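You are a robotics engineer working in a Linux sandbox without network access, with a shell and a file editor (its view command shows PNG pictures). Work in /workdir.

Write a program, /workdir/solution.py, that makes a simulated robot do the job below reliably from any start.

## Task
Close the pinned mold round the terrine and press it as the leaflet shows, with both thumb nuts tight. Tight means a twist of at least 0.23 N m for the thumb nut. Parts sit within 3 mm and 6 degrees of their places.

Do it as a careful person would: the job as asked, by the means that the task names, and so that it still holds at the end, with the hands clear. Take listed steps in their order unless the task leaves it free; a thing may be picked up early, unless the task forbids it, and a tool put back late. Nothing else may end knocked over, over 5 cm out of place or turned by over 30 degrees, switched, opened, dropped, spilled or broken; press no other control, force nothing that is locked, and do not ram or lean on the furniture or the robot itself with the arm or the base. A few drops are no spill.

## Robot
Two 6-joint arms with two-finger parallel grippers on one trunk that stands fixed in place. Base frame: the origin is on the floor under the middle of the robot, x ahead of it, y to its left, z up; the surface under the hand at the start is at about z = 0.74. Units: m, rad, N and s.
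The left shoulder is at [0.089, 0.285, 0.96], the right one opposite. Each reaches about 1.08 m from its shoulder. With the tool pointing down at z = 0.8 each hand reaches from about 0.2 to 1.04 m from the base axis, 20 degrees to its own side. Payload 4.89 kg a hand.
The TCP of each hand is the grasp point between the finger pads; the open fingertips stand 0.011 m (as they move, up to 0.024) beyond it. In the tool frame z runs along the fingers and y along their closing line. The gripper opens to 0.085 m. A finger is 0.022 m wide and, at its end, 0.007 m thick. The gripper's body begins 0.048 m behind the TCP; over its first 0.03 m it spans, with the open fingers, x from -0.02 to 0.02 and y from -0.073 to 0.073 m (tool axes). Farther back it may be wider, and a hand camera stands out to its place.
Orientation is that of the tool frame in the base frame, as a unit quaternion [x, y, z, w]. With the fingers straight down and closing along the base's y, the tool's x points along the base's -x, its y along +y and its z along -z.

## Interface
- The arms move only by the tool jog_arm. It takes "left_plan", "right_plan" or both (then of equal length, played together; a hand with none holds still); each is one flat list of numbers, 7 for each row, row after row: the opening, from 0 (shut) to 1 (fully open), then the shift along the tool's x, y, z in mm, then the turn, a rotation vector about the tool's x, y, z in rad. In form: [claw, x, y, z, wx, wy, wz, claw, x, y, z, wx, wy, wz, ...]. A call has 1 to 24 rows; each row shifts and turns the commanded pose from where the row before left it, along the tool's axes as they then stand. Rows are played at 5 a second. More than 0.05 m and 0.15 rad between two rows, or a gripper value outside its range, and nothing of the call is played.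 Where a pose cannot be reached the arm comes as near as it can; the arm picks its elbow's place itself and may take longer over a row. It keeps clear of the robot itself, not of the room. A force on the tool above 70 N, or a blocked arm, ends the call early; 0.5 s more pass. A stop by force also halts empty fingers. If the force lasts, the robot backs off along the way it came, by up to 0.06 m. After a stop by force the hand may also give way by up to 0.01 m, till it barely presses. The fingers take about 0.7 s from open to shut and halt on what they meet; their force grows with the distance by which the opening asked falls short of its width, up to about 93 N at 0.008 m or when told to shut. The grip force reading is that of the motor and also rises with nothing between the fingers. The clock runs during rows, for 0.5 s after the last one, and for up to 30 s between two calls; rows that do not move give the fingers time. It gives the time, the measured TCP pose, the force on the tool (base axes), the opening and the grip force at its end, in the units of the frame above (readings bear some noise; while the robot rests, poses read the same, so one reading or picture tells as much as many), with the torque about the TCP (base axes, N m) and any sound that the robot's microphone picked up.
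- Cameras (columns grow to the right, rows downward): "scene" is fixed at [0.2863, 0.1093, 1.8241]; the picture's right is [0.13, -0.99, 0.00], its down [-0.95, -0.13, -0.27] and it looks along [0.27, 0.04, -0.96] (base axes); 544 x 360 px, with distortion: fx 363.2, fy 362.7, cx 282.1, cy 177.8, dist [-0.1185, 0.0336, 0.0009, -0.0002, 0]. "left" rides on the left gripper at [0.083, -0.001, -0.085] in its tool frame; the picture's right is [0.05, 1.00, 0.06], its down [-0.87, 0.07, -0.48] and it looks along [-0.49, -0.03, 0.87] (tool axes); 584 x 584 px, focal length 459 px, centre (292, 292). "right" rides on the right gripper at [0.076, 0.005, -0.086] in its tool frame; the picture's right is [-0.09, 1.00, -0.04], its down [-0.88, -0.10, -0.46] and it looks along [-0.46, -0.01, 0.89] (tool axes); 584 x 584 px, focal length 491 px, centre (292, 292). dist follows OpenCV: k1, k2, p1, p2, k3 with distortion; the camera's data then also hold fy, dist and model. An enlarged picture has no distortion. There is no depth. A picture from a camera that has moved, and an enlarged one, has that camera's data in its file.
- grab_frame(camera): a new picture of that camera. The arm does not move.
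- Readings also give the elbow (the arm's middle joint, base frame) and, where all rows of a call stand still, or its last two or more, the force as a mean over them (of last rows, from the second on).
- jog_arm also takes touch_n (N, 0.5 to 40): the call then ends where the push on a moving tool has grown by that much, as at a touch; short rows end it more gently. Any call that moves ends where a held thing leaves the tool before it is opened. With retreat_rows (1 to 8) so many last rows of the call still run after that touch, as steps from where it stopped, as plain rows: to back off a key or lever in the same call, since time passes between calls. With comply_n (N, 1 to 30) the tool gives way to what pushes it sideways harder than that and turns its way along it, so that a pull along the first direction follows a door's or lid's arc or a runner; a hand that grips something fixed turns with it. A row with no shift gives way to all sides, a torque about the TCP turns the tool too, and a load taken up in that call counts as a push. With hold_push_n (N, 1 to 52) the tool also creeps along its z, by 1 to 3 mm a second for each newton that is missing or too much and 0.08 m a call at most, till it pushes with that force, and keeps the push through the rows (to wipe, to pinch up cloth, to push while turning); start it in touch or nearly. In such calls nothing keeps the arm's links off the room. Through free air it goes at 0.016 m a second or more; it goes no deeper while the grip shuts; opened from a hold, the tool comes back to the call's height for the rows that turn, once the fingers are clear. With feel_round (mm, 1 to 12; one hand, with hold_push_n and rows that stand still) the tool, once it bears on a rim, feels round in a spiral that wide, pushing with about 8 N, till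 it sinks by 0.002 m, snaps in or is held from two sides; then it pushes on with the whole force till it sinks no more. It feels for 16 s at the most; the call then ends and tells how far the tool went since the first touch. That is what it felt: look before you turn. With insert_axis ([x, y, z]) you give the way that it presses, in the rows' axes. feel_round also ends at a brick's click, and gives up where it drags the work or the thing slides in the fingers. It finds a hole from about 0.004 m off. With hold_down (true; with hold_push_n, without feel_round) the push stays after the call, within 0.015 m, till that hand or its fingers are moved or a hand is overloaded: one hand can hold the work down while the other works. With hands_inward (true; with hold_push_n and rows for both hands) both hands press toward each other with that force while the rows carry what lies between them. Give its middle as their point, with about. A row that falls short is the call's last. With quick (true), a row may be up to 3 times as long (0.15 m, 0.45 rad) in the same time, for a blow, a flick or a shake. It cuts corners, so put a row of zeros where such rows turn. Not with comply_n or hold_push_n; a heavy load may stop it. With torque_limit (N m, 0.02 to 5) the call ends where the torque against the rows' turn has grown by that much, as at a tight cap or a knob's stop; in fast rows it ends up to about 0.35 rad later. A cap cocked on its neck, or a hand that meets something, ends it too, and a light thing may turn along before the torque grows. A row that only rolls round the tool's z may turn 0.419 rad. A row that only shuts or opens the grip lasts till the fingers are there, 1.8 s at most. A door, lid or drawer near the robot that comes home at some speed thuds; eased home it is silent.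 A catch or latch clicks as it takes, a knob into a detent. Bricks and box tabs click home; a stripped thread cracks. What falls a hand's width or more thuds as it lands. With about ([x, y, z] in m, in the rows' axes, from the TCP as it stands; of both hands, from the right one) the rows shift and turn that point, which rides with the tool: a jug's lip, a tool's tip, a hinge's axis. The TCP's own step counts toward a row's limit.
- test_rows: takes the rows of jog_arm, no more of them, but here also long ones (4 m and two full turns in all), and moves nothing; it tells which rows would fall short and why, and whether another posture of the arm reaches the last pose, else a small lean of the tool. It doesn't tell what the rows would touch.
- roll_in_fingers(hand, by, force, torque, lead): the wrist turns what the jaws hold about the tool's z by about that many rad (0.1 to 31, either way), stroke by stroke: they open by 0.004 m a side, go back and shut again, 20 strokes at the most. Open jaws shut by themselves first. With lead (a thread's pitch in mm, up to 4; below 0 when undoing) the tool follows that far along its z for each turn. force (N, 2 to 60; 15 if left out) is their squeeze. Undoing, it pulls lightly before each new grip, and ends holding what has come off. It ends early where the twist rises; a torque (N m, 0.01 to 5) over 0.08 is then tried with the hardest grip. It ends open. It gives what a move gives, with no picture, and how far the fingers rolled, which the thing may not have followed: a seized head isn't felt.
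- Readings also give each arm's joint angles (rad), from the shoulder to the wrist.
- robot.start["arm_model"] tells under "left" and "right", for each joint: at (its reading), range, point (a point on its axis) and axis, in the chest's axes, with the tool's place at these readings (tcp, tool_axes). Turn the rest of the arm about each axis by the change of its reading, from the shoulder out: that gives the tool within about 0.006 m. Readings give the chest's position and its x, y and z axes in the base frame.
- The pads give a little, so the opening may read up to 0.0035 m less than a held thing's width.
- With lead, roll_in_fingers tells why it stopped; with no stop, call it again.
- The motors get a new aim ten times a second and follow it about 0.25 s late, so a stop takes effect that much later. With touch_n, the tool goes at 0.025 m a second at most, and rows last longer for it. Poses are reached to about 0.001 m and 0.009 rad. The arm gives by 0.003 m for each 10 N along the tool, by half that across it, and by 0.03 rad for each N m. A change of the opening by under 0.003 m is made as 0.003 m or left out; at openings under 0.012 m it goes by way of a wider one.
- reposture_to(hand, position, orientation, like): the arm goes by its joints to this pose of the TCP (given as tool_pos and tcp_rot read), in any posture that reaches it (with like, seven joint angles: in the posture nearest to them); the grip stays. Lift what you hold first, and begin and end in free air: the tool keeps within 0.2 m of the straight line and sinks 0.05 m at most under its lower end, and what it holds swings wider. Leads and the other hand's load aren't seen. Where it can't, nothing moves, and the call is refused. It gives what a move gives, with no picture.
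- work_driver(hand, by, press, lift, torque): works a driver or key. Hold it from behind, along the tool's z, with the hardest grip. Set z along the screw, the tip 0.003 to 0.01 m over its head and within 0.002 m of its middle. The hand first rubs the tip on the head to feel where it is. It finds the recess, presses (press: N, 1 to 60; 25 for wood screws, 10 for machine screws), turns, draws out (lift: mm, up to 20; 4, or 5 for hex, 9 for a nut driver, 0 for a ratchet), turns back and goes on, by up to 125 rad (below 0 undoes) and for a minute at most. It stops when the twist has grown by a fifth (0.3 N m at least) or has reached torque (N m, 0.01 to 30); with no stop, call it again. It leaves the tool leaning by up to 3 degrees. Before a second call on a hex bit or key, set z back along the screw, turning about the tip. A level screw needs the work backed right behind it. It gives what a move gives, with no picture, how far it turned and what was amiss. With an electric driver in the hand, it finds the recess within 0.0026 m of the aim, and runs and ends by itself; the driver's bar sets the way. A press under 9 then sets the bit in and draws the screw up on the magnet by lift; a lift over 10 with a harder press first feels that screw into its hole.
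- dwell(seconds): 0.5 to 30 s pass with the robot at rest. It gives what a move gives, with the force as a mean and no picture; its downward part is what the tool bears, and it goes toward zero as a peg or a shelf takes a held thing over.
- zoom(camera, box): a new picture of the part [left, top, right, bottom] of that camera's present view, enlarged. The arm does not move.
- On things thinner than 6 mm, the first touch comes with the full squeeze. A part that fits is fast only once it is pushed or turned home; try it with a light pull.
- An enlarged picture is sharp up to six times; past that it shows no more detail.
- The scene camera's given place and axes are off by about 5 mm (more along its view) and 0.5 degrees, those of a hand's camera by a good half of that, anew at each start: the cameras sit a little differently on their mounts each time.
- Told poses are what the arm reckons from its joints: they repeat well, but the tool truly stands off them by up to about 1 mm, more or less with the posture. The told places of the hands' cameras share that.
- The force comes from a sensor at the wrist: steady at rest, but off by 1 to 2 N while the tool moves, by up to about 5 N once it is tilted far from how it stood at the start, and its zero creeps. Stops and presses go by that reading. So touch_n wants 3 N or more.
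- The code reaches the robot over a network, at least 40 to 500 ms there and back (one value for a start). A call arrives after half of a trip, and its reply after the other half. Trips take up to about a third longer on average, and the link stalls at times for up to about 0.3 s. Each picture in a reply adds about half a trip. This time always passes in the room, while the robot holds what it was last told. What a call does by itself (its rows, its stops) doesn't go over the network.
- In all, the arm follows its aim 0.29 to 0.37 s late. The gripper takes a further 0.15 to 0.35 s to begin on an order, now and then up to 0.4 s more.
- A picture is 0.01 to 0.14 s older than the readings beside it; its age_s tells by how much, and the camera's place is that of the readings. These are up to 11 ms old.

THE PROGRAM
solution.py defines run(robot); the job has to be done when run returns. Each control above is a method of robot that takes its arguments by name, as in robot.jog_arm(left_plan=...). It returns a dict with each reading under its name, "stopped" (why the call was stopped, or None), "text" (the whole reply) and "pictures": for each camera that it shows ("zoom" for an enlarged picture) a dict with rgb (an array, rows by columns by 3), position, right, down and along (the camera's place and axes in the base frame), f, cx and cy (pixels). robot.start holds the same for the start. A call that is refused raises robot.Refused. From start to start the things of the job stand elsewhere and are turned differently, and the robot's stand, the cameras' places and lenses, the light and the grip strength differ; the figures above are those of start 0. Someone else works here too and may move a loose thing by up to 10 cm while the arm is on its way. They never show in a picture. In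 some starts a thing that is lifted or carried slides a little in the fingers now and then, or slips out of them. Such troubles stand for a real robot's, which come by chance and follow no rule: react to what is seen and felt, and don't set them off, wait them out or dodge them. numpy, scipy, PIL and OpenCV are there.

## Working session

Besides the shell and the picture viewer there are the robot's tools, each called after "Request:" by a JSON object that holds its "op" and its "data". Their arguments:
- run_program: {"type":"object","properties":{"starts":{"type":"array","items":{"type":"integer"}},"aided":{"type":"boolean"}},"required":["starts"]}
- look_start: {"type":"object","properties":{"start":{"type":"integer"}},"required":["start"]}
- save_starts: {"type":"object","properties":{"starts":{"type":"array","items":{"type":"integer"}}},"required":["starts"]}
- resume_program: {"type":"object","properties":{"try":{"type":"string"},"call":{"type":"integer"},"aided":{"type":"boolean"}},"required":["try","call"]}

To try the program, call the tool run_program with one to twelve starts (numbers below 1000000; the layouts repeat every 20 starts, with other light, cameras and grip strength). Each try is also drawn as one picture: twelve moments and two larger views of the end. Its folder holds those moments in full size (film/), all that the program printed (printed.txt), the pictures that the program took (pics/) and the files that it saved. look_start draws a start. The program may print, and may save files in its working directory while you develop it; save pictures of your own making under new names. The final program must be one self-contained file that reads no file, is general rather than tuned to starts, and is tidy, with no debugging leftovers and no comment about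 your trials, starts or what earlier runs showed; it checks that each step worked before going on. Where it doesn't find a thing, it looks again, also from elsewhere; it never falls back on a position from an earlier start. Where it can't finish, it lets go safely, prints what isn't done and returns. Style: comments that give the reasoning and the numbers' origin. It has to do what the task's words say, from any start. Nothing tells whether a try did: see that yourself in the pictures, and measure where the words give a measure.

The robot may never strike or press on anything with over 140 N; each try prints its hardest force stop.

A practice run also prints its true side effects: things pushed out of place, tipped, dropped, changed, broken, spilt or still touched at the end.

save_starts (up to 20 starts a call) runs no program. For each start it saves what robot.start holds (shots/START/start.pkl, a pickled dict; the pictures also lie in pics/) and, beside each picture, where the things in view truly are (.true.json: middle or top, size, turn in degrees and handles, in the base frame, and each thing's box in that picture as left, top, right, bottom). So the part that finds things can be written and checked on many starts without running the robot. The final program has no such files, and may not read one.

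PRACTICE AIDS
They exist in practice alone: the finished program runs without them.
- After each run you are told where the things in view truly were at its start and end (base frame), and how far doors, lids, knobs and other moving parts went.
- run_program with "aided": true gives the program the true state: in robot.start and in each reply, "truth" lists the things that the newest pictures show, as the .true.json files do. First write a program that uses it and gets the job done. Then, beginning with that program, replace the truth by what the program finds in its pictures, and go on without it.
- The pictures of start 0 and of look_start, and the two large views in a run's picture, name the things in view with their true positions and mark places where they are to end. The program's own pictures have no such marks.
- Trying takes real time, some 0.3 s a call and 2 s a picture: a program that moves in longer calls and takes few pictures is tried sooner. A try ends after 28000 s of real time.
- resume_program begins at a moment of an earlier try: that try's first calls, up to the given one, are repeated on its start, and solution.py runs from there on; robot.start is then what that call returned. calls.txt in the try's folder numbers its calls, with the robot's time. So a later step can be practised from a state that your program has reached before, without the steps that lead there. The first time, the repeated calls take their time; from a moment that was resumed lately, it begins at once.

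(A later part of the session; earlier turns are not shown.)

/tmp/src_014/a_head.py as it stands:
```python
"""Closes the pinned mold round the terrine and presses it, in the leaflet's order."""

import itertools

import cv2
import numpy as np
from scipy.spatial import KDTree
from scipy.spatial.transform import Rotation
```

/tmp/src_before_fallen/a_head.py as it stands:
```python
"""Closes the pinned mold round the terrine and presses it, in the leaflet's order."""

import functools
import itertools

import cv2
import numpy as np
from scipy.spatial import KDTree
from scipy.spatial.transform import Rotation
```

```bash
cd /workdir && cat src/f_hand.py src/g_bench.py
```

```text
# ---------------------------------------------------------------------------
# Moving
# ---------------------------------------------------------------------------

FULL_OPENING = 85.0
BLOCKED = 100.0
# By robot.start["arm_model"] the wrist lies 242 mm behind the TCP, 134 mm beside the arm's plane
# and 100 mm beyond the forearm's end.
WRIST = (0, 0, -242)


class Setback(Exception):
    """Something did not go as planned; the step may be tried again."""


class Hand:
    """One arm with its gripper and its camera."""

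    def __init__(self, robot, name):
        self.robot, self.name, self.side = robot, name, 1 if name == "left" else -1
        start = robot.start
        self.shoulder = 1000 * (np.array(start["chest position"]) + start["arm_model"][name]["point"][0])
        # The load is what the fingers hold, with its pose in the tool frame.
        self.asked, self.load = FULL_OPENING, None
        self.read(start)
        self.told_mount = inverse(self.pose) @ camera_pose(start["pictures"][name])
        # The task gives a hand camera's error as about 3 mm, more along its view, and 0.3 degrees.
        self.mount = Unknown(self.told_mount, [3, 3, 7, 0.006, 0.006, 0.006])

    def read(self, reply):
        self.pose = shift(*1000 * np.array(reply[f"{self.name}_tool_pos"]))
        self.pose[:3, :3] = Rotation.from_quat(reply[f"{self.name}_tcp_rot"]).as_matrix()
        self.opening = 1000 * reply[f"{self.name}_opening"]
        self.stopped = reply["stopped"] or ""
        # The thinnest part, a wall, keeps the fingers over 3 mm apart.
        if self.load and self.opening < 1.5:
            lost, self.load = self.load, None
            raise Setback(f"the {lost.kind} slipped out of the fingers")
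        return reply

    def body(self, pose=None, opening=None):
        shapes = hand_shapes(self.opening if opening is None else opening, self.told_mount[:3, 3])
        return Body("hand", shapes, self.pose if pose is None else pose)

    def azimuth(self, pose):
        wrist = apply(pose, WRIST) - self.shoulder
        return np.arctan2(wrist[1], wrist[0]) + self.side * np.arcsin(min(134 / norm(wrist[:2]), 1))

    def wrist_joints(self, pose):
        azimuth, last = self.azimuth(pose), apply(pose, WRIST)
        across = np.array([-np.sin(azimuth), np.cos(azimuth), 0])
        middle = last - 100 * unit(np.cross(pose[:3, 2], across))
        return np.array([middle + 134 * self.side * across, middle, last])

    def reaches(self, pose):
        """A quick check that keeps short of the stretched arm (817 mm), the wrist's stop (3.05 rad) and the straight wrist."""
        joints, arm = self.wrist_joints(pose), turn(z=-self.azimuth(pose))
        forearm_end, (outward, across, up) = apply(arm, joints[0] - self.shoulder), apply(arm, pose[:3, 2])
        roll = np.arccos(np.clip(unit(joints[1] - joints[2]) @ pose[:3, 0], -1, 1))
        return (forearm_end[0] > 150 and norm(forearm_end) < 803 and max(abs(self.winding(pose)), roll) < 2.9
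                and abs(across) < 0.87 and outward > -0.6 and up < 0.1)

    def winding(self, pose):
        """The tool's turn about the vertical, counted from the arm's plane."""
        upright = pose @ DOWN
        return wrap(np.arctan2(upright[1, 0] - upright[0, 1], upright[0, 0] + upright[1, 1]) - self.azimuth(pose))

    def way(self, start, goal, step, swing):
        """Poses on the straight line, at most step mm and swing rad apart, that never turn through the wrist's stop."""

        def numbers(pose):
            heading = self.azimuth(pose) + self.winding(pose)
            return np.array([*pose[:3, 3], *rotvec(pose @ DOWN @ turn(z=-heading))[:2], heading])

        first, last = numbers(start), numbers(goal)
        for count in itertools.count(int(max(norm(last[:3] - first[:3]) / step, norm(last[3:] - first[3:]) / swing)) + 2):
            poses = [shift(*at[:3]) @ turn(*at[3:5]) @ turn(z=at[5]) @ DOWN for at in np.linspace(first, last, count)]
            if all(norm(rotvec(inverse(before) @ after)) <= swing for before, after in zip(poses, poses[1:])):
                return poses[1:]

    def rows(self, goals, step, swing):
        rows, last = [], self.pose
        for goal in goals:
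            for pose in self.way(last, goal, step, swing):
                move, last = inverse(last) @ pose, pose
                rows.append([self.asked / FULL_OPENING, *move[:3, 3], *rotvec(move)])
        return rows

    def plan(self, rows):
        return {f"{self.name}_plan": [float(number) for row in rows for number in row]}

    def play(self, rows, **options):
        """Plays the rows, 24 to a call, and tells whether they all ran."""
        for first in range(0, len(rows), 24):
            if self.read(self.robot.jog_arm(**self.plan(rows[first:first + 24]), **options))["stopped"]:
                return False
        return True

    def move(self, goals, step, swing, **options):
        """Tells whether the whole way ran. A light grip is at times reported as lost, so the next look decides that."""
        for _ in range(8):
            if self.play(self.rows(goals, step, swing), **options) or "left the tool" not in self.stopped:
                break
            goals = goals[-1:]
        return not self.stopped

    def go(self, pose, step=48.0):
        """Moves through free air."""
        for _ in range(3):
            if not self.move([pose], step, 0.148):
                raise Setback(f"the {self.name} hand was stopped: {self.stopped}")
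            if norm(self.pose[:3, 3] - pose[:3, 3]) < 5:
                return
        raise Setback(f"the {self.name} arm fell short")

    def feel(self, *poses, step, force):
        """Moves until the push has grown by a force, and tells whether it did."""
        return not self.move(poses, step, 0.04, touch_n=force)

    def approach(self, *poses):
        """Moves near things, where nothing should be in the way but a touch must do no harm."""
        if self.feel(*poses, step=5, force=6):
            raise Setback(f"the {self.name} hand met something on its way")

    def open_to(self, opening):
        self.asked = float(np.clip(opening, 0, FULL_OPENING))
        for _ in range(4):
            if self.play([[self.asked / FULL_OPENING, 0, 0, 0, 0, 0, 0]] * 2):
                break

    def look(self, point=None, radius=None):
        """A picture without distortion: all that the camera sees, or what lies within a radius of a point."""
        picture = self.robot.start["pictures"][self.name]
        size = np.array(np.shape(picture["rgb"])[1::-1])
        box = [0, 0, *size]
        if point is not None:
            seen = apply(inverse(self.pose @ self.mount()), point)
            half = min(radius * picture["f"] / seen[2], size.min() / 2)
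            middle = np.clip(seen[:2] / seen[2] * picture["f"] + size / 2, half, size - half)
            box = [*(middle - half), *(middle + half)]
        return View(self.robot.zoom(camera=self.name, box=[int(side) for side in box])["pictures"]["zoom"], self)

    def aimed(self, point, heading, slant, distance):
        """The pose whose camera looks at a point from the side that heading names, slant rad off the vertical."""
        mount = self.mount()
        turned = turn(z=heading + np.pi) @ DOWN @ turn(y=-np.arcsin(mount[0, 2]) - slant)
        return shift(*(point - apply(turned @ mount, [0, 0, distance]))) @ turned

    def crowding(self, pose, opening, points):
        """A cost that grows as the hand, coming straight down, passes closer to any of the points."""
        # The wrist's joints are about 65 mm in radius; only a leaning hand brings them low.
        for joint in self.wrist_joints(pose):
            if np.any(norm(points[points[:, 2] > joint[2] - 75, :2] - joint[:2]) < 75):
                return BLOCKED
        body, cost = self.body(pose, opening), 0
        points = points[(norm(points[:, :2] - pose[:2, 3]) < 250) & (points[:, 2] > pose[2, 3] - 80)]
        for gap, price in ((10, 0.3), (5, 0.7), (2.5, 2), (1, 6), (0, BLOCKED)):
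            points = points[body.lands_on(points, gap)]
            if not len(points):
                break
            cost = price
        return cost


# ---------------------------------------------------------------------------
# What stands on the table, and how the hands get about over it
# ---------------------------------------------------------------------------

# Large parts come first: a small one is not looked for on them, where their holes would pass for it.
STOCK = {"bar": 1, "rack": 1, "plate": 1, "terrine": 1, "long wall": 2, "short wall": 2, "pin": 4, "nut": 2, "spacer": 2}
# The patch of the table that the arms reach, as its middle and half its sides.
PATCH = (650, 0), (450, 660)
DISCORD = np.array([1, 1, 1, 0.001, 0.001, 0.002])


class Bench:
    def __init__(self, robot):
        self.hands = [Hand(robot, "left"), Hand(robot, "right")]
        self.size, self.shapes, self.table = 1.0, make_shapes(1.0), 740.0
        self.base, self.loose, self.placed = None, [], []
        # Points on the things that are no parts of the press, on flat things' edges, and where parts have stood.
        self.clutter, self.marks, self.stands = np.zeros((0, 3)), None, []
        self.surveys, self.discord = 0, None
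        # The hand that is holding a part out to the other one, if any.
        self.giver = None

    def other(self, hand):
        return self.hands[hand is self.hands[0]]

    def bodies(self, but=None):
        return [body for body in [self.base, *self.loose, *self.placed] if body is not but]

    def count_placed(self, part, seat):
        self.loose.remove(part)
        self.placed.append(part.at(lambda: self.base.pose @ seat))

    def obstacles(self, but=None):
        """Points on the upper edges of all that a hand must not touch."""
        return np.vstack([self.clutter, *(body.tops() for body in self.bodies(but))])

    def suits(self, hand, pose, rise):
        """Whether a hand gets to a pose and straight up from it, with its camera and wrist (65 mm in radius) off the table."""
        if not (hand.reaches(pose) and hand.reaches(shift(z=rise) @ pose)):
            return False
        bulk = np.vstack([shape.corners() for shape in hand.body().shapes[-5:]])
        return min(apply(pose, bulk)[:, 2].min(), hand.wrist_joints(pose)[:, 2].min() - 75) > self.table + 10

    def aloft(self, hand, pose, extra=0):
        """The pose above, where the hand and its load clear the studs by 20 mm, drawn in as far as the arm needs."""
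        hanging = pose[2, 3] - apply(pose @ hand.load.pose, hand.load.corners())[:, 2].min() if hand.load else 0
        rise = max(self.table + STUD_TOP * self.size + 20 + max(hanging, 30) + extra - pose[2, 3], 0)
        inward = unit(hand.shoulder[:2] - pose[:2, 3])
        return max((shift(*way * inward, rise) @ pose for way in range(0, 200, 5)), key=hand.reaches)

    def travel(self, hand, goal):
        """Up and across to above a goal, by a higher way if tall things stand near the low one."""

        def bumps(pose):
            return (hand.crowding(shift(z=-15) @ pose, hand.asked, self.clutter) > 0
                    or hand.load and hand.load.at(shift(z=-15) @ pose @ hand.load.pose).lands_on(self.clutter, 15).any())

        start = shift(z=max(goal[2, 3] - hand.pose[2, 3], 0) if self.giver else 0) @ hand.pose
        for extra in (0, 50, 100, 150):
            route = [self.aloft(hand, pose, extra) for pose in (start, goal)]
            if not any(bumps(pose) for pose in hand.way(*route, 30, 0.3)):
                break
        for pose in [*route, self.aloft(hand, goal)]:
            if np.abs(apply(pose - hand.pose, 100 * np.eye(3))).max() > 3:
                hand.go(pose)

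    def lookout(self, hand):
        """Where a free hand watches from: on its own side, square to the mold, aimed so high that it sees over its fingers."""
        middle, square = apply(self.base.pose, [0, 0, 150]), yaw_of(self.base.pose) + np.pi / 2
        headings = sorted(hand.side * np.radians(np.arange(55, 130, 10)), key=lambda way: abs(wrap(way - square, np.pi)))
        return max((hand.aimed(middle, heading, 1.1, 470) for heading in headings), key=hand.reaches)

    def watch(self, hand):
        # The watching arm's readings are off by up to 1 mm against those of the working one.
        pose, self.discord = self.lookout(hand), Unknown(np.eye(4), DISCORD)
        if norm(pose[:3, 3] - hand.pose[:3, 3]) > 30:
            hand.asked = FULL_OPENING
            self.travel(hand, pose)

    def stand_by(self, hand):
        self.travel(hand, shift(420, 400 * hand.side, self.table + 340) @ DOWN)

    def sweep(self):
        """Pairs of pictures from 470 mm over the table, which overlap by half. The far ones lean out to take in tall things."""
        # Each new survey looks from a little elsewhere.
        aside = (0, -40, 40)[self.surveys % 3]
        self.surveys += 1

        def station(hand, x, y):
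            camera = shift(x + aside, hand.side * (y + aside), self.table + 470) @ turn(y=-0.25 * (x > 700))
            return camera @ hand.aimed(np.zeros(3), -hand.side * np.pi / 2, 0, 0)

        for hand in sorted(self.hands, key=lambda hand: -hand.side * hand.pose[1, 3]):
            hand.asked = FULL_OPENING
            self.travel(hand, station(hand, 400, 420))
        views = []
        for hand, (x, y), half in itertools.product(
                self.hands, ((600, 420), (790, 420), (790, 140), (600, 140), (400, 140), (400, 420)), (17, -17)):
            hand.go(station(hand, x + half, y - half))
            views.append(hand.look())
        return views

    def find_base(self, views):
        """On a coarse chart, since at first neither its size, the table's height nor the cameras' errors are known."""
        chart, options = Chart(views, *PATCH, 4), []
        for size in (self.size,) if self.base else (0.94, 1.0, 1.06):
            base = Body("base", make_shapes(size)["base"], None)
            for votes, pose in chart.candidates(Body("base", base.shapes[:2], UPRIGHT), self.table, 3):
                place = Unknown(pose, [10, 10, 1, 0, 0, 0.1] if self.base else [10, 10, 10, 0, 0, 0.1, 0.03])
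                lines = outlines(views, [base.at(place)])
                if lines:
                    fit(lines, [place], (8, 8, 6, 6, 4, 4, 3, 2))
                    score, grown = votes + match(lines), size * (1 + place.offset[6])
                    place.offset[6] = 0
                    options.append((score, grown, place()))
        return max(options, key=lambda option: option[0])[1:]

    def circle_base(self):
        """Views of the base from all round: steep ones that also show the finger pads, and flat ones."""
        middle, steep, flat = apply(self.base.pose, [0, 0, 50]), [], []
        for hand in self.hands:
            self.watch(self.other(hand))
            for heading in (3.6, 0.5):
                poses = [hand.aimed(middle, hand.side * heading, slant, 430) for slant in (0.4, 0.2, 0, -0.2)]
                self.travel(hand, max(poses, key=hand.reaches))
                steep.append(hand.look())
            flat.append(self.other(hand).look(middle, 190))
            self.watch(hand)
        return steep, flat

    def calibrate(self, steep, flat):
        """Fits the base, its size and both cameras' mounts."""
        views, mounts = steep + flat, [hand.mount for hand in self.hands]
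        for mount in mounts:
            pads = [Outline(view, view.pads(), []) for view in steep]
            scan(pads, mount, {0: 6, 1: 6, 2: 12})
            fit(pads, [mount])
        # Each view first finds the base by itself; tied to the others too early, it could settle one edge off.
        for view in views:
            view.error = Unknown(np.eye(4), [10, 10, 10, 0.02, 0.02, 0.02], shift(z=450))
            search([view], [self.base], [], [view.error], [{0: play, 1: play, 2: 2 * play} for play in (6, 15)])
        base = Unknown(self.base.pose, [10, 10, 10, 0.001, 0.001, 0.1, 0.03])
        for play in (3, 1, 0.4):
            for view in views:
                view.error.spread[:6] = [play] * 3 + [play / 600] * 3
            lines = outlines(views, [self.base.at(base)]) + [Outline(view, view.pads(), []) for view in steep]
            fit(lines, [base, *mounts, *(view.error for view in views)], (2, 1.5, 1, 0.8))
        if min(match([line]) for line in lines) < FOUND:
            self.base = None
            for mount in mounts:
                mount.offset[:] = 0
            raise Setback("the base of the press was not found")
        size, base.offset[6] = self.size * (1 + base.offset[6]), 0
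        self.set_base(size, base())

    def set_base(self, size, pose):
        self.size, self.shapes, self.table = size, make_shapes(size), pose[2, 3]
        self.base = Body("base", self.shapes["base"], pose)

    def refine(self, part, views, play):
        """Moves a loose part's pose onto its pictures, by up to play mm, and gives its outlines."""
        # The terrine and the plate may rest on the edge of a board, pins lean in their rack, and what fell may lie on anything.
        rise, tilt = {"terrine": (2.5, 0.05), "plate": (2.5, 0.05), "pin": (1.5, 0.02)}.get(part.kind, (1.5, 0.003))
        spin = 0.1 if SYMMETRY[part.kind] else 0
        if tilt_of(part.pose) > 1 or self.giver:
            rise, tilt, spin = 4, 0.05, 0.1
        pose = Unknown(part.pose, [play, play, rise, tilt, tilt, spin], inverse(part.pose) @ shift(*part.middle()))
        others = self.bodies(part) + ([self.giver.body()] if self.giver else [])
        scan(outlines(views, [part.at(pose)], others), pose, {0: play, 1: play, 5: play / 100} if spin else {0: play, 1: play})
        lines = outlines(views, [part.at(pose)], others)
        fit(lines, [pose])
        part.pose = pose()
        return lines

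    def find_kind(self, chart, kind, count, known):
        """Adds the likeliest parts of one kind to the loose ones; known are those of the last survey."""
        model, rests = Body(kind, self.shapes[kind], None), FALLEN.get(kind, [])
        poses = [body.pose for body in known]
        if kind == "pin":
            poses += [rack.pose @ shift(self.size * x, 0, self.size * RACK_FLOOR)
                      for rack in self.loose if rack.kind == "rack" for x in RACK_HOLES]
        else:
            rests = [UPRIGHT, *rests]
        for rest, board in itertools.product(rests, (0, 8)):
            poses += [pose for _, pose in chart.candidates(model.resting(rest), self.table + board, count + 3, self.loose)]
        options = []
        for part in map(model.at, poses):
            lines = self.refine(part, chart.views, 2.5)
            # Chance edges seldom agree in many views, and a part most likely stands upright, or near where it was.
            score = match(lines) - 0.3 / max(len(lines), 1)
            way = min((norm((part.middle() - body.middle())[:2]) for body in known), default=150 * tilt_of(part.pose))
            if score > 0.75 * FOUND:
                options.append((score - min(way, 300) / 1500, part))
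        for _, part in sorted(options, key=lambda option: -option[0]):
            if count and self.has_room(part):
                self.loose.append(part)
                count -= 1

    def find_parts(self, views):
        chart, known, self.loose = Chart(views, *PATCH, 1.4), self.loose, []
        for kind, count in STOCK.items():
            count -= sum(body.kind == kind for body in self.placed)
            if count:
                self.find_kind(chart, kind, count, [body for body in known if body.kind == kind])
        self.marks = np.vstack([chart.marks(4 * np.round(self.table / 4) + board) for board in (0, 8)])
        self.stands = self.stands or [body.now()[:2, 3] for body in self.bodies()]

    def has_room(self, part):
        """Whether most of a part lies clear of the bodies found before it. One that lies over its like is an echo of it."""
        points = part.rims(4)[0]
        covered = [body.hides(points - [0, 0, 50 * (body.kind == part.kind)], points + [0, 0, 1], 2) for body in self.bodies()]
        return np.any(covered, 0).mean() < 0.3

    def find_clutter(self, views):
        points = np.vstack([relief(first, second, self.table) for first, second in zip(views[::2], views[1::2])])
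        # A true edge fills a 6 mm cell with points and goes on in the cells beside it; a false match stands alone.
        cells, counts = np.unique(np.round(points / 6), axis=0, return_counts=True)
        points = 6 * cells[counts >= 8]
        # Gleams on bare metal seem to float above it.
        for body, (above, around) in itertools.product(self.bodies(), ((0, 18), (100, 5))):
            points = points[~body.hides(points - [0, 0, above], points + [0, 0, 1000], around)]
        self.clutter = points[KDTree(points).query_ball_point(points, 20, return_length=True) >= 6]

    def survey(self):
        views, first = self.sweep(), self.base is None
        self.set_base(*self.find_base(views[::2]))
        if first:
            self.find_clutter(views)
            self.calibrate(*self.circle_base())
        self.find_parts(views[::2])
        self.find_clutter(views)

    def bare_places(self, kind):
        """Upright poses at the roomiest places in easy reach. Between two things there is surely table."""
        places = [shift(*(first + share * (second - first)), self.table)
                  for first, second in itertools.combinations(self.stands, 2) for share in (0.1, 0.3, 0.5, 0.7, 0.9)]
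        places = [place for place in places if any(hand.reaches(place @ shift(80) @ DOWN) for hand in self.hands)]
        yaws = np.arange(0, 2 * np.pi / (SYMMETRY[kind] or 12) - 0.01, np.pi / 6)
        poses = np.array([[place @ turn(z=yaw) for yaw in yaws] for place in places])
        rims = Body(kind, self.shapes[kind], UPRIGHT).rims(15)[0]
        feet = np.array([[apply(pose, rims)[:, :2] for pose in row] for row in poses])
        # The fingers want 30 mm more room from what stands up; a handful of marks is only grain.
        room = np.minimum(KDTree(self.obstacles()[:, :2]).query(feet)[0] - 30, KDTree(self.marks).query(feet, [15])[0][..., 0] - 15)
        room = room.min(-1)
        return [pose for index in np.argsort(-room.max(1))[:6] for pose in poses[index][room[index] > 0]]

    def examine(self, hand, part, pose, scans, jumps=()):
        """Finds the base, and a part in the hand or on the base, in the same two pictures, so that errors cancel."""
        views = [hand.look(), self.other(hand).look(apply(self.base.pose, [0, 0, 85]), 180 * self.size)]
        hand.pose, views[1].error = views[0].tool, self.discord
        level = shift(*self.base.pose[:2, 3], self.table) @ turn(z=yaw_of(self.base.pose))
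        base = Unknown(level, [2, 2, 0.7, 0.0007, 0.0007, 0.02])
        bodies = [part.at(lambda: (views[0].tool if hand.load else base()) @ pose()), self.base.at(base)]
        others = [body for body in self.placed if body is not part] + [hand.body()]
        scans_of_base = [{0: play, 1: play, 5: play / 150} for play in (2, 12)]
        if search(views, bodies[1:], others + bodies[:1], [base, self.discord], scans_of_base) < FOUND:
            raise Setback("the base is not where it was")
        if search(views, bodies, others, [pose, base, self.discord], scans, jumps) < 0.75 * FOUND:
            raise Setback(f"the {part.kind} is not where it should be")
        # While the watching arm rests, its error changes little.
        self.base.pose, self.discord = base(), Unknown(self.discord(), 0.3 * DISCORD)
        return pose()
```

```bash
cd /workdir && cat src/a_head.py src/b_geom.py src/c_parts.py
```

```text
"""Closes the pinned mold round the terrine and presses it, in the leaflet's order."""

import collections
import functools
import itertools

import cv2
import numpy as np
from scipy.spatial import KDTree
from scipy.spatial.transform import Rotation


# ---------------------------------------------------------------------------
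# Poses: 4 x 4 matrices, with all lengths in millimetres
# ---------------------------------------------------------------------------

def shift(x=0.0, y=0.0, z=0.0):
    pose = np.eye(4)
    pose[:3, 3] = x, y, z
    return pose


def turn(x=0.0, y=0.0, z=0.0):
    """The turn by a rotation vector."""
    pose = np.eye(4)
    pose[:3, :3] = cv2.Rodrigues(np.array([x, y, z], float))[0]
    return pose


def inverse(pose):
    return np.linalg.inv(pose)


def apply(pose, points):
    return np.asarray(points, float) @ pose[:3, :3].T + pose[:3, 3]


def rotvec(pose):
    return Rotation.from_matrix(pose[:3, :3]).as_rotvec()


def yaw_of(pose):
    return np.arctan2(pose[1, 0], pose[0, 0])


def tilt_of(pose):
    return np.arccos(np.clip(pose[2, 2], -1, 1))


def wrap(angle, period=2 * np.pi):
    return (angle + period / 2) % period - period / 2


def norm(vectors):
    return np.linalg.norm(vectors, axis=-1)


def unit(vectors):
    return vectors / np.maximum(norm(vectors), 1e-9)[..., None]


def stroke(start, end, step):
    """Evenly spread points of a straight edge, each with the edge's direction."""
    count = max(2, int(norm(end - start) / step + 0.37))
    points = start + np.outer((np.arange(count) + 0.5) / count, end - start)
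    return points, np.tile(unit(end - start), (count, 1))


class Box:
    """A box between two corners, its edges rounded by a radius."""

    def __init__(self, low, high, radius=0.0, creases=True):
        self.low, self.high = np.minimum(low, high).astype(float), np.maximum(low, high).astype(float)
        self.radius, self.creases = radius, creases
        self.slack = 0.15 + 0.35 * radius

    def edges(self, eye, step):
        """The edges that face an eye. A rounded edge shows where the line of sight grazes it."""
        inner = np.array([self.low + self.radius, self.high - self.radius])
        for axis, side_a, side_b in itertools.product(range(3), (0, 1), (0, 1)):
            a, b = (axis + 1) % 3, (axis + 2) % 3
            ends, outward = inner.copy(), np.zeros(3)
            ends[:, a], ends[:, b] = inner[side_a, a], inner[side_b, b]
            outward[[a, b]] = 2 * side_a - 1, 2 * side_b - 1
            faces_seen = int(np.sum(((eye - ends[0]) * outward)[[a, b]] > self.radius))
            if faces_seen == 1:
                graze = unit(np.cross(eye - ends[0], ends[1] - ends[0]))
                yield stroke(*(ends + self.radius * graze * np.sign(graze @ outward)), step)
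            elif faces_seen == 2 and self.creases:
                yield stroke(*(ends + self.radius * unit(outward)), step)

    def hides(self, points, rays, grow):
        """Which rays, each from its point to the eye, pass through the solid."""
        rays = np.where(np.abs(rays) < 1e-9, 1e-9, rays)
        first, second = (self.low - grow - points) / rays, (self.high + grow - points) / rays
        return np.maximum(np.minimum(first, second).max(1), 0) < np.maximum(first, second).min(1)

    def corners(self):
        return np.array(list(itertools.product(*zip(self.low, self.high))))


class Tube:
    """An upright cylinder, with the radii of the bores that show on its ends."""

    def __init__(self, x, y, girth, bottom, top, bores=(), radius=0.0, lobes=0.0):
        self.middle, self.girth, self.bottom, self.top = np.array([x, y], float), girth, bottom, top
        self.bores, self.radius, self.lobes = bores, radius, lobes
        self.slack = 0.15 + 0.35 * radius + lobes * girth
        self.low, self.high = np.append(self.middle - girth, bottom), np.append(self.middle + girth, top)

    def ring(self, girth, z, step):
        count = max(12, int(2 * np.pi * girth / step * 1.5 + 0.37))
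        angle = np.arange(count) * 2 * np.pi / count
        outward = np.stack([np.cos(angle), np.sin(angle), 0 * angle], 1)
        points = np.append(self.middle, z) + outward * (girth * (1 + self.lobes * np.cos(6 * angle)))[:, None]
        return points, unit(np.roll(points, -1, 0) - np.roll(points, 1, 0)), outward

    def edges(self, eye, step):
        for z, up in ((self.top, 1), (self.bottom, -1)):
            end_seen = (eye[2] - z) * up > 0
            points, along, outward = self.ring(self.girth - self.radius, z - up * self.radius, step)
            side_seen = np.sum((eye - points) * outward, 1) > 0
            keep = side_seen != end_seen if self.radius else side_seen | end_seen
            graze = unit(np.cross(eye - points, along))
            graze *= np.sign(np.sum(graze * (outward + [0, 0, up]), 1))[:, None]
            if end_seen or self.top > self.bottom:
                yield (points + self.radius * graze)[keep], along[keep]
            for bore in self.bores if end_seen else ():
                yield self.ring(bore, z, step)[:2]
        if self.top > self.bottom:
            across = unit(np.cross(eye - np.append(self.middle, 0), [0, 0, 1]))
            rim = self.ring(self.girth, 0, 1.0)[0]
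            for foot in rim[[np.argmin(rim @ across), np.argmax(rim @ across)]]:
                yield stroke(foot + [0, 0, self.bottom + self.radius], foot + [0, 0, self.top - self.radius], step)

    def hides(self, points, rays, grow):
        rays = np.where(np.abs(rays) < 1e-9, 1e-9, rays)
        off, flat = points[:, :2] - self.middle, rays[:, :2]
        square = np.sum(flat * flat, 1)
        nearest = -np.sum(off * flat, 1) / square
        chord = nearest ** 2 - (np.sum(off * off, 1) - (self.girth + grow) ** 2) / square
        half = np.sqrt(np.maximum(chord, 0))
        ends = (np.array([[self.bottom - grow], [self.top + grow]]) - points[:, 2]) / rays[:, 2]
        enter = np.maximum(np.maximum(nearest - half, ends.min(0)), 0)
        return (enter < np.minimum(nearest + half, ends.max(0))) & (self.top > self.bottom)

    def corners(self):
        return np.vstack([self.ring(self.girth, z, 8.0)[0] for z in (self.bottom, self.top)])


# ---------------------------------------------------------------------------
# The parts of the press and the gripper, as boxes and cylinders
# ---------------------------------------------------------------------------

SIDES = (1, -1)
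DOWN = turn(y=np.pi)

# The proportions were measured in close-ups, on a base 290 mm long. All parts grow
# and shrink with the base, so its measured length gives every other size.
PLATE_TOP, PAD_TOP, WALL_HEIGHT, TERRINE_HEIGHT = 10.0, 16.0, 62.0, 48.0
HOLE_X, HOLE_Y, POST_X, SHOULDER, STUD_TOP = 96.5, 34.0, 127.0, 102.0, 142.0
PIN_SHAFT, PIN_HEAD, BAR_HEIGHT, SPACER_HEIGHT, NUT_HEIGHT = 68.0, 18.0, 12.0, 12.0, 17.0
RACK_TOP, RACK_FLOOR, RACK_HOLES = 35.0, 6.0, (-60.0, -20.0, 20.0, 60.0)

# How often a part looks the same in one full turn (0: it is round).
SYMMETRY = {"base": 2, "terrine": 2, "long wall": 2, "short wall": 1, "pin": 0, "plate": 2, "bar": 2,
            "spacer": 0, "nut": 6, "rack": 2}

# How the parts that can fall over come to lie. A pin lies on its head and its tip, a nut on two of its lobes.
UPRIGHT, ON_SIDE, ON_FRONT, ON_BACK = np.eye(4), turn(x=np.pi / 2), turn(y=np.pi / 2), turn(y=-np.pi / 2)
ON_TIP, ON_LOBES = turn(y=np.arccos(4.4 / PIN_SHAFT)), ON_FRONT @ turn(z=np.pi / 6)
FALLEN = {"long wall": [ON_SIDE], "short wall": [ON_FRONT, ON_BACK], "pin": [ON_TIP], "spacer": [ON_FRONT], "nut": [ON_LOBES]}


def make_shapes(size):
    """Each part stands on z = 0, its length along x. A short wall has its knuckles on the y axis."""

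    def box(x0, x1, y0, y1, z0, z1, radius=0.3, creases=True):
        return Box(size * np.array([x0, y0, z0]), size * np.array([x1, y1, z1]), size * radius, creases)

    def tube(x, y, girth, z0, z1, bores=(), radius=0.0, lobes=0.0):
        return Tube(*size * np.array([x, y, girth, z0, z1]), size * np.array(bores), size * radius, lobes)

    base = [box(-145, 145, -55, 55, 0, 9.6, 0), box(-84.5, 84.5, -31.5, 31.5, 8, PAD_TOP, 0.6)]
    long_wall = [box(-88.9, 88.9, -1.8, 1.8, 0, WALL_HEIGHT, 0)]
    short_wall = [box(-11.1, -7.5, -31.3, 31.3, 0, WALL_HEIGHT), box(-8.5, 6.3, -20, 20, 0, 3)]
    bar = [box(-145, 145, -12, 12, 0, BAR_HEIGHT, 1.2)]
    for side in SIDES:
        base += [box(-60, 60, 37 * side, 40.4 * side, 8, 13.5, 0),
                 box(104.5 * side, 108.3 * side, -45, 45, 8, 13.5, 0),
                 tube(POST_X * side, 0, 7.9, PLATE_TOP, SHOULDER),
                 tube(POST_X * side, 0, 3.9, SHOULDER - 3, STUD_TOP, radius=1.2)]
        base += [tube(HOLE_X * side, HOLE_Y * other, 3.2, PLATE_TOP, PLATE_TOP) for other in SIDES]
        long_wall += [tube(HOLE_X * side, 0, 7, 0, 30.5, [4.2])]
        short_wall += [tube(0, HOLE_Y * side, 7, 31, WALL_HEIGHT, [4.2]),
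                       box(-8.5, 1.7, 25 * side, 28.5 * side, 31, WALL_HEIGHT)]
        bar += [tube(POST_X * side, 0, 4.4, BAR_HEIGHT, BAR_HEIGHT)]
    return {
        "base": base, "long wall": long_wall, "short wall": short_wall, "bar": bar,
        "terrine": [box(-82.5, 82.5, -29, 29, 0, TERRINE_HEIGHT, 6, False)],
        "plate": [box(-84, 84, -31, 31, 0, 8, 0.8), box(-55, 55, -8, 8, 6, 38, 1.5)],
        "pin": [tube(0, 0, 2.5, 0, PIN_SHAFT + 2, radius=0.8),
                tube(0, 0, 6.9, PIN_SHAFT - 0.5, PIN_SHAFT + PIN_HEAD, radius=1.6)],
        "spacer": [tube(0, 0, 11, 0, SPACER_HEIGHT, [4.6])],
        "nut": [tube(0, 0, 16, 6, NUT_HEIGHT, [4.5], lobes=0.055), tube(0, 0, 8.5, 0, 8)],
        "rack": [box(-80, 80, -22, 22, 0, RACK_TOP)],
    }


def fingertip(opening):
    """How far the fingertips stand beyond the TCP: they swing on 57.5 mm links, from 11 to 24 mm."""
    return np.sqrt(57.5 ** 2 - (opening / 2 - 5.7) ** 2) - 33.1


class Pad(Box):
    """A finger's pad, 22 x 37.5 mm with 5 mm corners at its tip: 1.5 mm of dark rubber on 5.1 mm of grey metal."""

    def __init__(self, opening, side):
        self.tip = fingertip(opening)
        self.layers = side * (opening / 2 + np.array([0, 1.5, 6.6]))
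        super().__init__((-11, self.layers[0], self.tip - 37.5), (11, side * (opening / 2 + 7), self.tip))
        self.slack = 3.0

    def edges(self, eye, step):
        """The edges that the hand's own camera sees."""
        (face, seam, back), tip = self.layers, self.tip
        graze = np.array([6, 0, tip - 5]) + 5 * unit(np.array([tip - 5 - eye[2], 0, eye[0] - 6]))
        for ends in ([(-11, face, tip - 37.4), (-11, face, tip - 5)], [(-6, face, tip), (6, face, tip)],
                     [(11, seam, tip - 37.4), (11, seam, tip - 5)], [(11, back, tip - 37.4), (11, back, tip - 5)],
                     [(11, seam, tip - 37.4), (11, back, tip - 37.4)], [graze + (0, face, 0), graze + (0, back, 0)]):
            yield stroke(*np.array(ends), step)


def hand_shapes(opening, camera):
    """The gripper in its tool frame, from the pads up to the wrist, as its side views show it."""
    tip, half = fingertip(opening), opening / 2
    shapes = [Pad(opening, side) for side in SIDES]
    for side in SIDES:
        shapes += [Box((-8, side * (half + 2), tip - 45), (8, side * (half + 14), tip - 6)),
                   Box((-19.5, side * min(half + 1, max(half - 12, 7)), -70), (19.5, side * (half + 14), tip - 38))]
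        for share in np.linspace(0, 1, 5):
            out = (1 - share) * (half + 33) + share * (63 + opening / 8.5)
            low = (1 - share) * (tip - 42) - share * 60
            shapes.append(Box((-13.5, side * half, -100), (13.5, side * out, low)))
    return shapes + [Box((-20, -43, -105), (20, 43, -48)), Box((-56, -18, -122), (-30, 18, -79)),
                     Tube(0, 0, 40, -200, -100), Tube(0, 0, 60, -300, -190),
                     Box(camera + [-18, -16, -32], camera + [24, 16, 5])]


class Body:
    """A thing in the room. Its pose may be a function, to follow what a fit is still working out."""

    def __init__(self, kind, shapes, pose):
        self.kind, self.shapes, self.pose = kind, shapes, pose

    def now(self):
        return self.pose() if callable(self.pose) else self.pose

    def at(self, pose):
        return Body(self.kind, self.shapes, pose)

    def corners(self):
        return np.vstack([shape.corners() for shape in self.shapes])

    def edges(self, eye, step):
        """The edge points in sight from an eye, in the body's frame, and the edges' directions there."""
        eye = apply(inverse(self.now()), eye)
        pieces = [piece for shape in self.shapes for piece in shape.edges(eye, step)]
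        points, along = (np.vstack(column) for column in zip(*pieces))
        hidden = np.zeros(len(points), bool)
        for shape in self.shapes:
            hidden |= shape.hides(points, eye - points, -shape.slack)
        return points[~hidden], along[~hidden]

    def middle(self):
        corners = self.corners()
        return apply(self.now(), (corners.min(0) + corners.max(0)) / 2)

    def resting(self, rest):
        """The body turned as given, and set on z = 0 with its middle over the origin."""
        return self.at(shift(*-self.at(rest).middle()[:2], -apply(rest, self.corners())[:, 2].min()) @ rest)

    def tops(self):
        """Points on all edges that show from straight above, in the room's frame."""
        return apply(self.now(), self.edges(self.middle() + [0, 0, 5000], 3)[0])

    def rims(self, step):
        """The edges of the body's upper faces, which show from anywhere above, and their directions, in the room's frame."""
        pose, eye = self.now(), self.middle() + [0, 0, 1e5]
        points, along = self.edges(eye, step)
        points, along = apply(pose, points), along @ pose[:3, :3].T
        keep = ~self.hides(points + [0, 0, 7.5], eye, 0.3) & (np.abs(along[:, 2]) < 0.7)
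        points, along = points[keep], along[keep]
        if self.kind == "terrine":
            # Its rounded rims are faint, but the streaks of the rashers across its top are not.
            streaks = np.vstack([points * [0.95, share, 1] for share in (0.3, 0.8)])
            points, along = np.vstack([points, streaks]), np.vstack([along, 0 * streaks + [0, 1, 0]])
        return points, along

    def hides(self, points, eye, grow):
        back = inverse(self.now())
        points, eye = apply(back, points), apply(back, eye)
        hidden = np.zeros(len(points), bool)
        for shape in self.shapes:
            hidden |= shape.hides(points, eye - points, grow)
        return hidden

    def lands_on(self, points, gap):
        """Which points the body passes within a gap of, if it comes straight down to its pose."""
        return self.hides(points - [0, 0, 0.9 * gap], points - [0, 0, 1000], gap)
```

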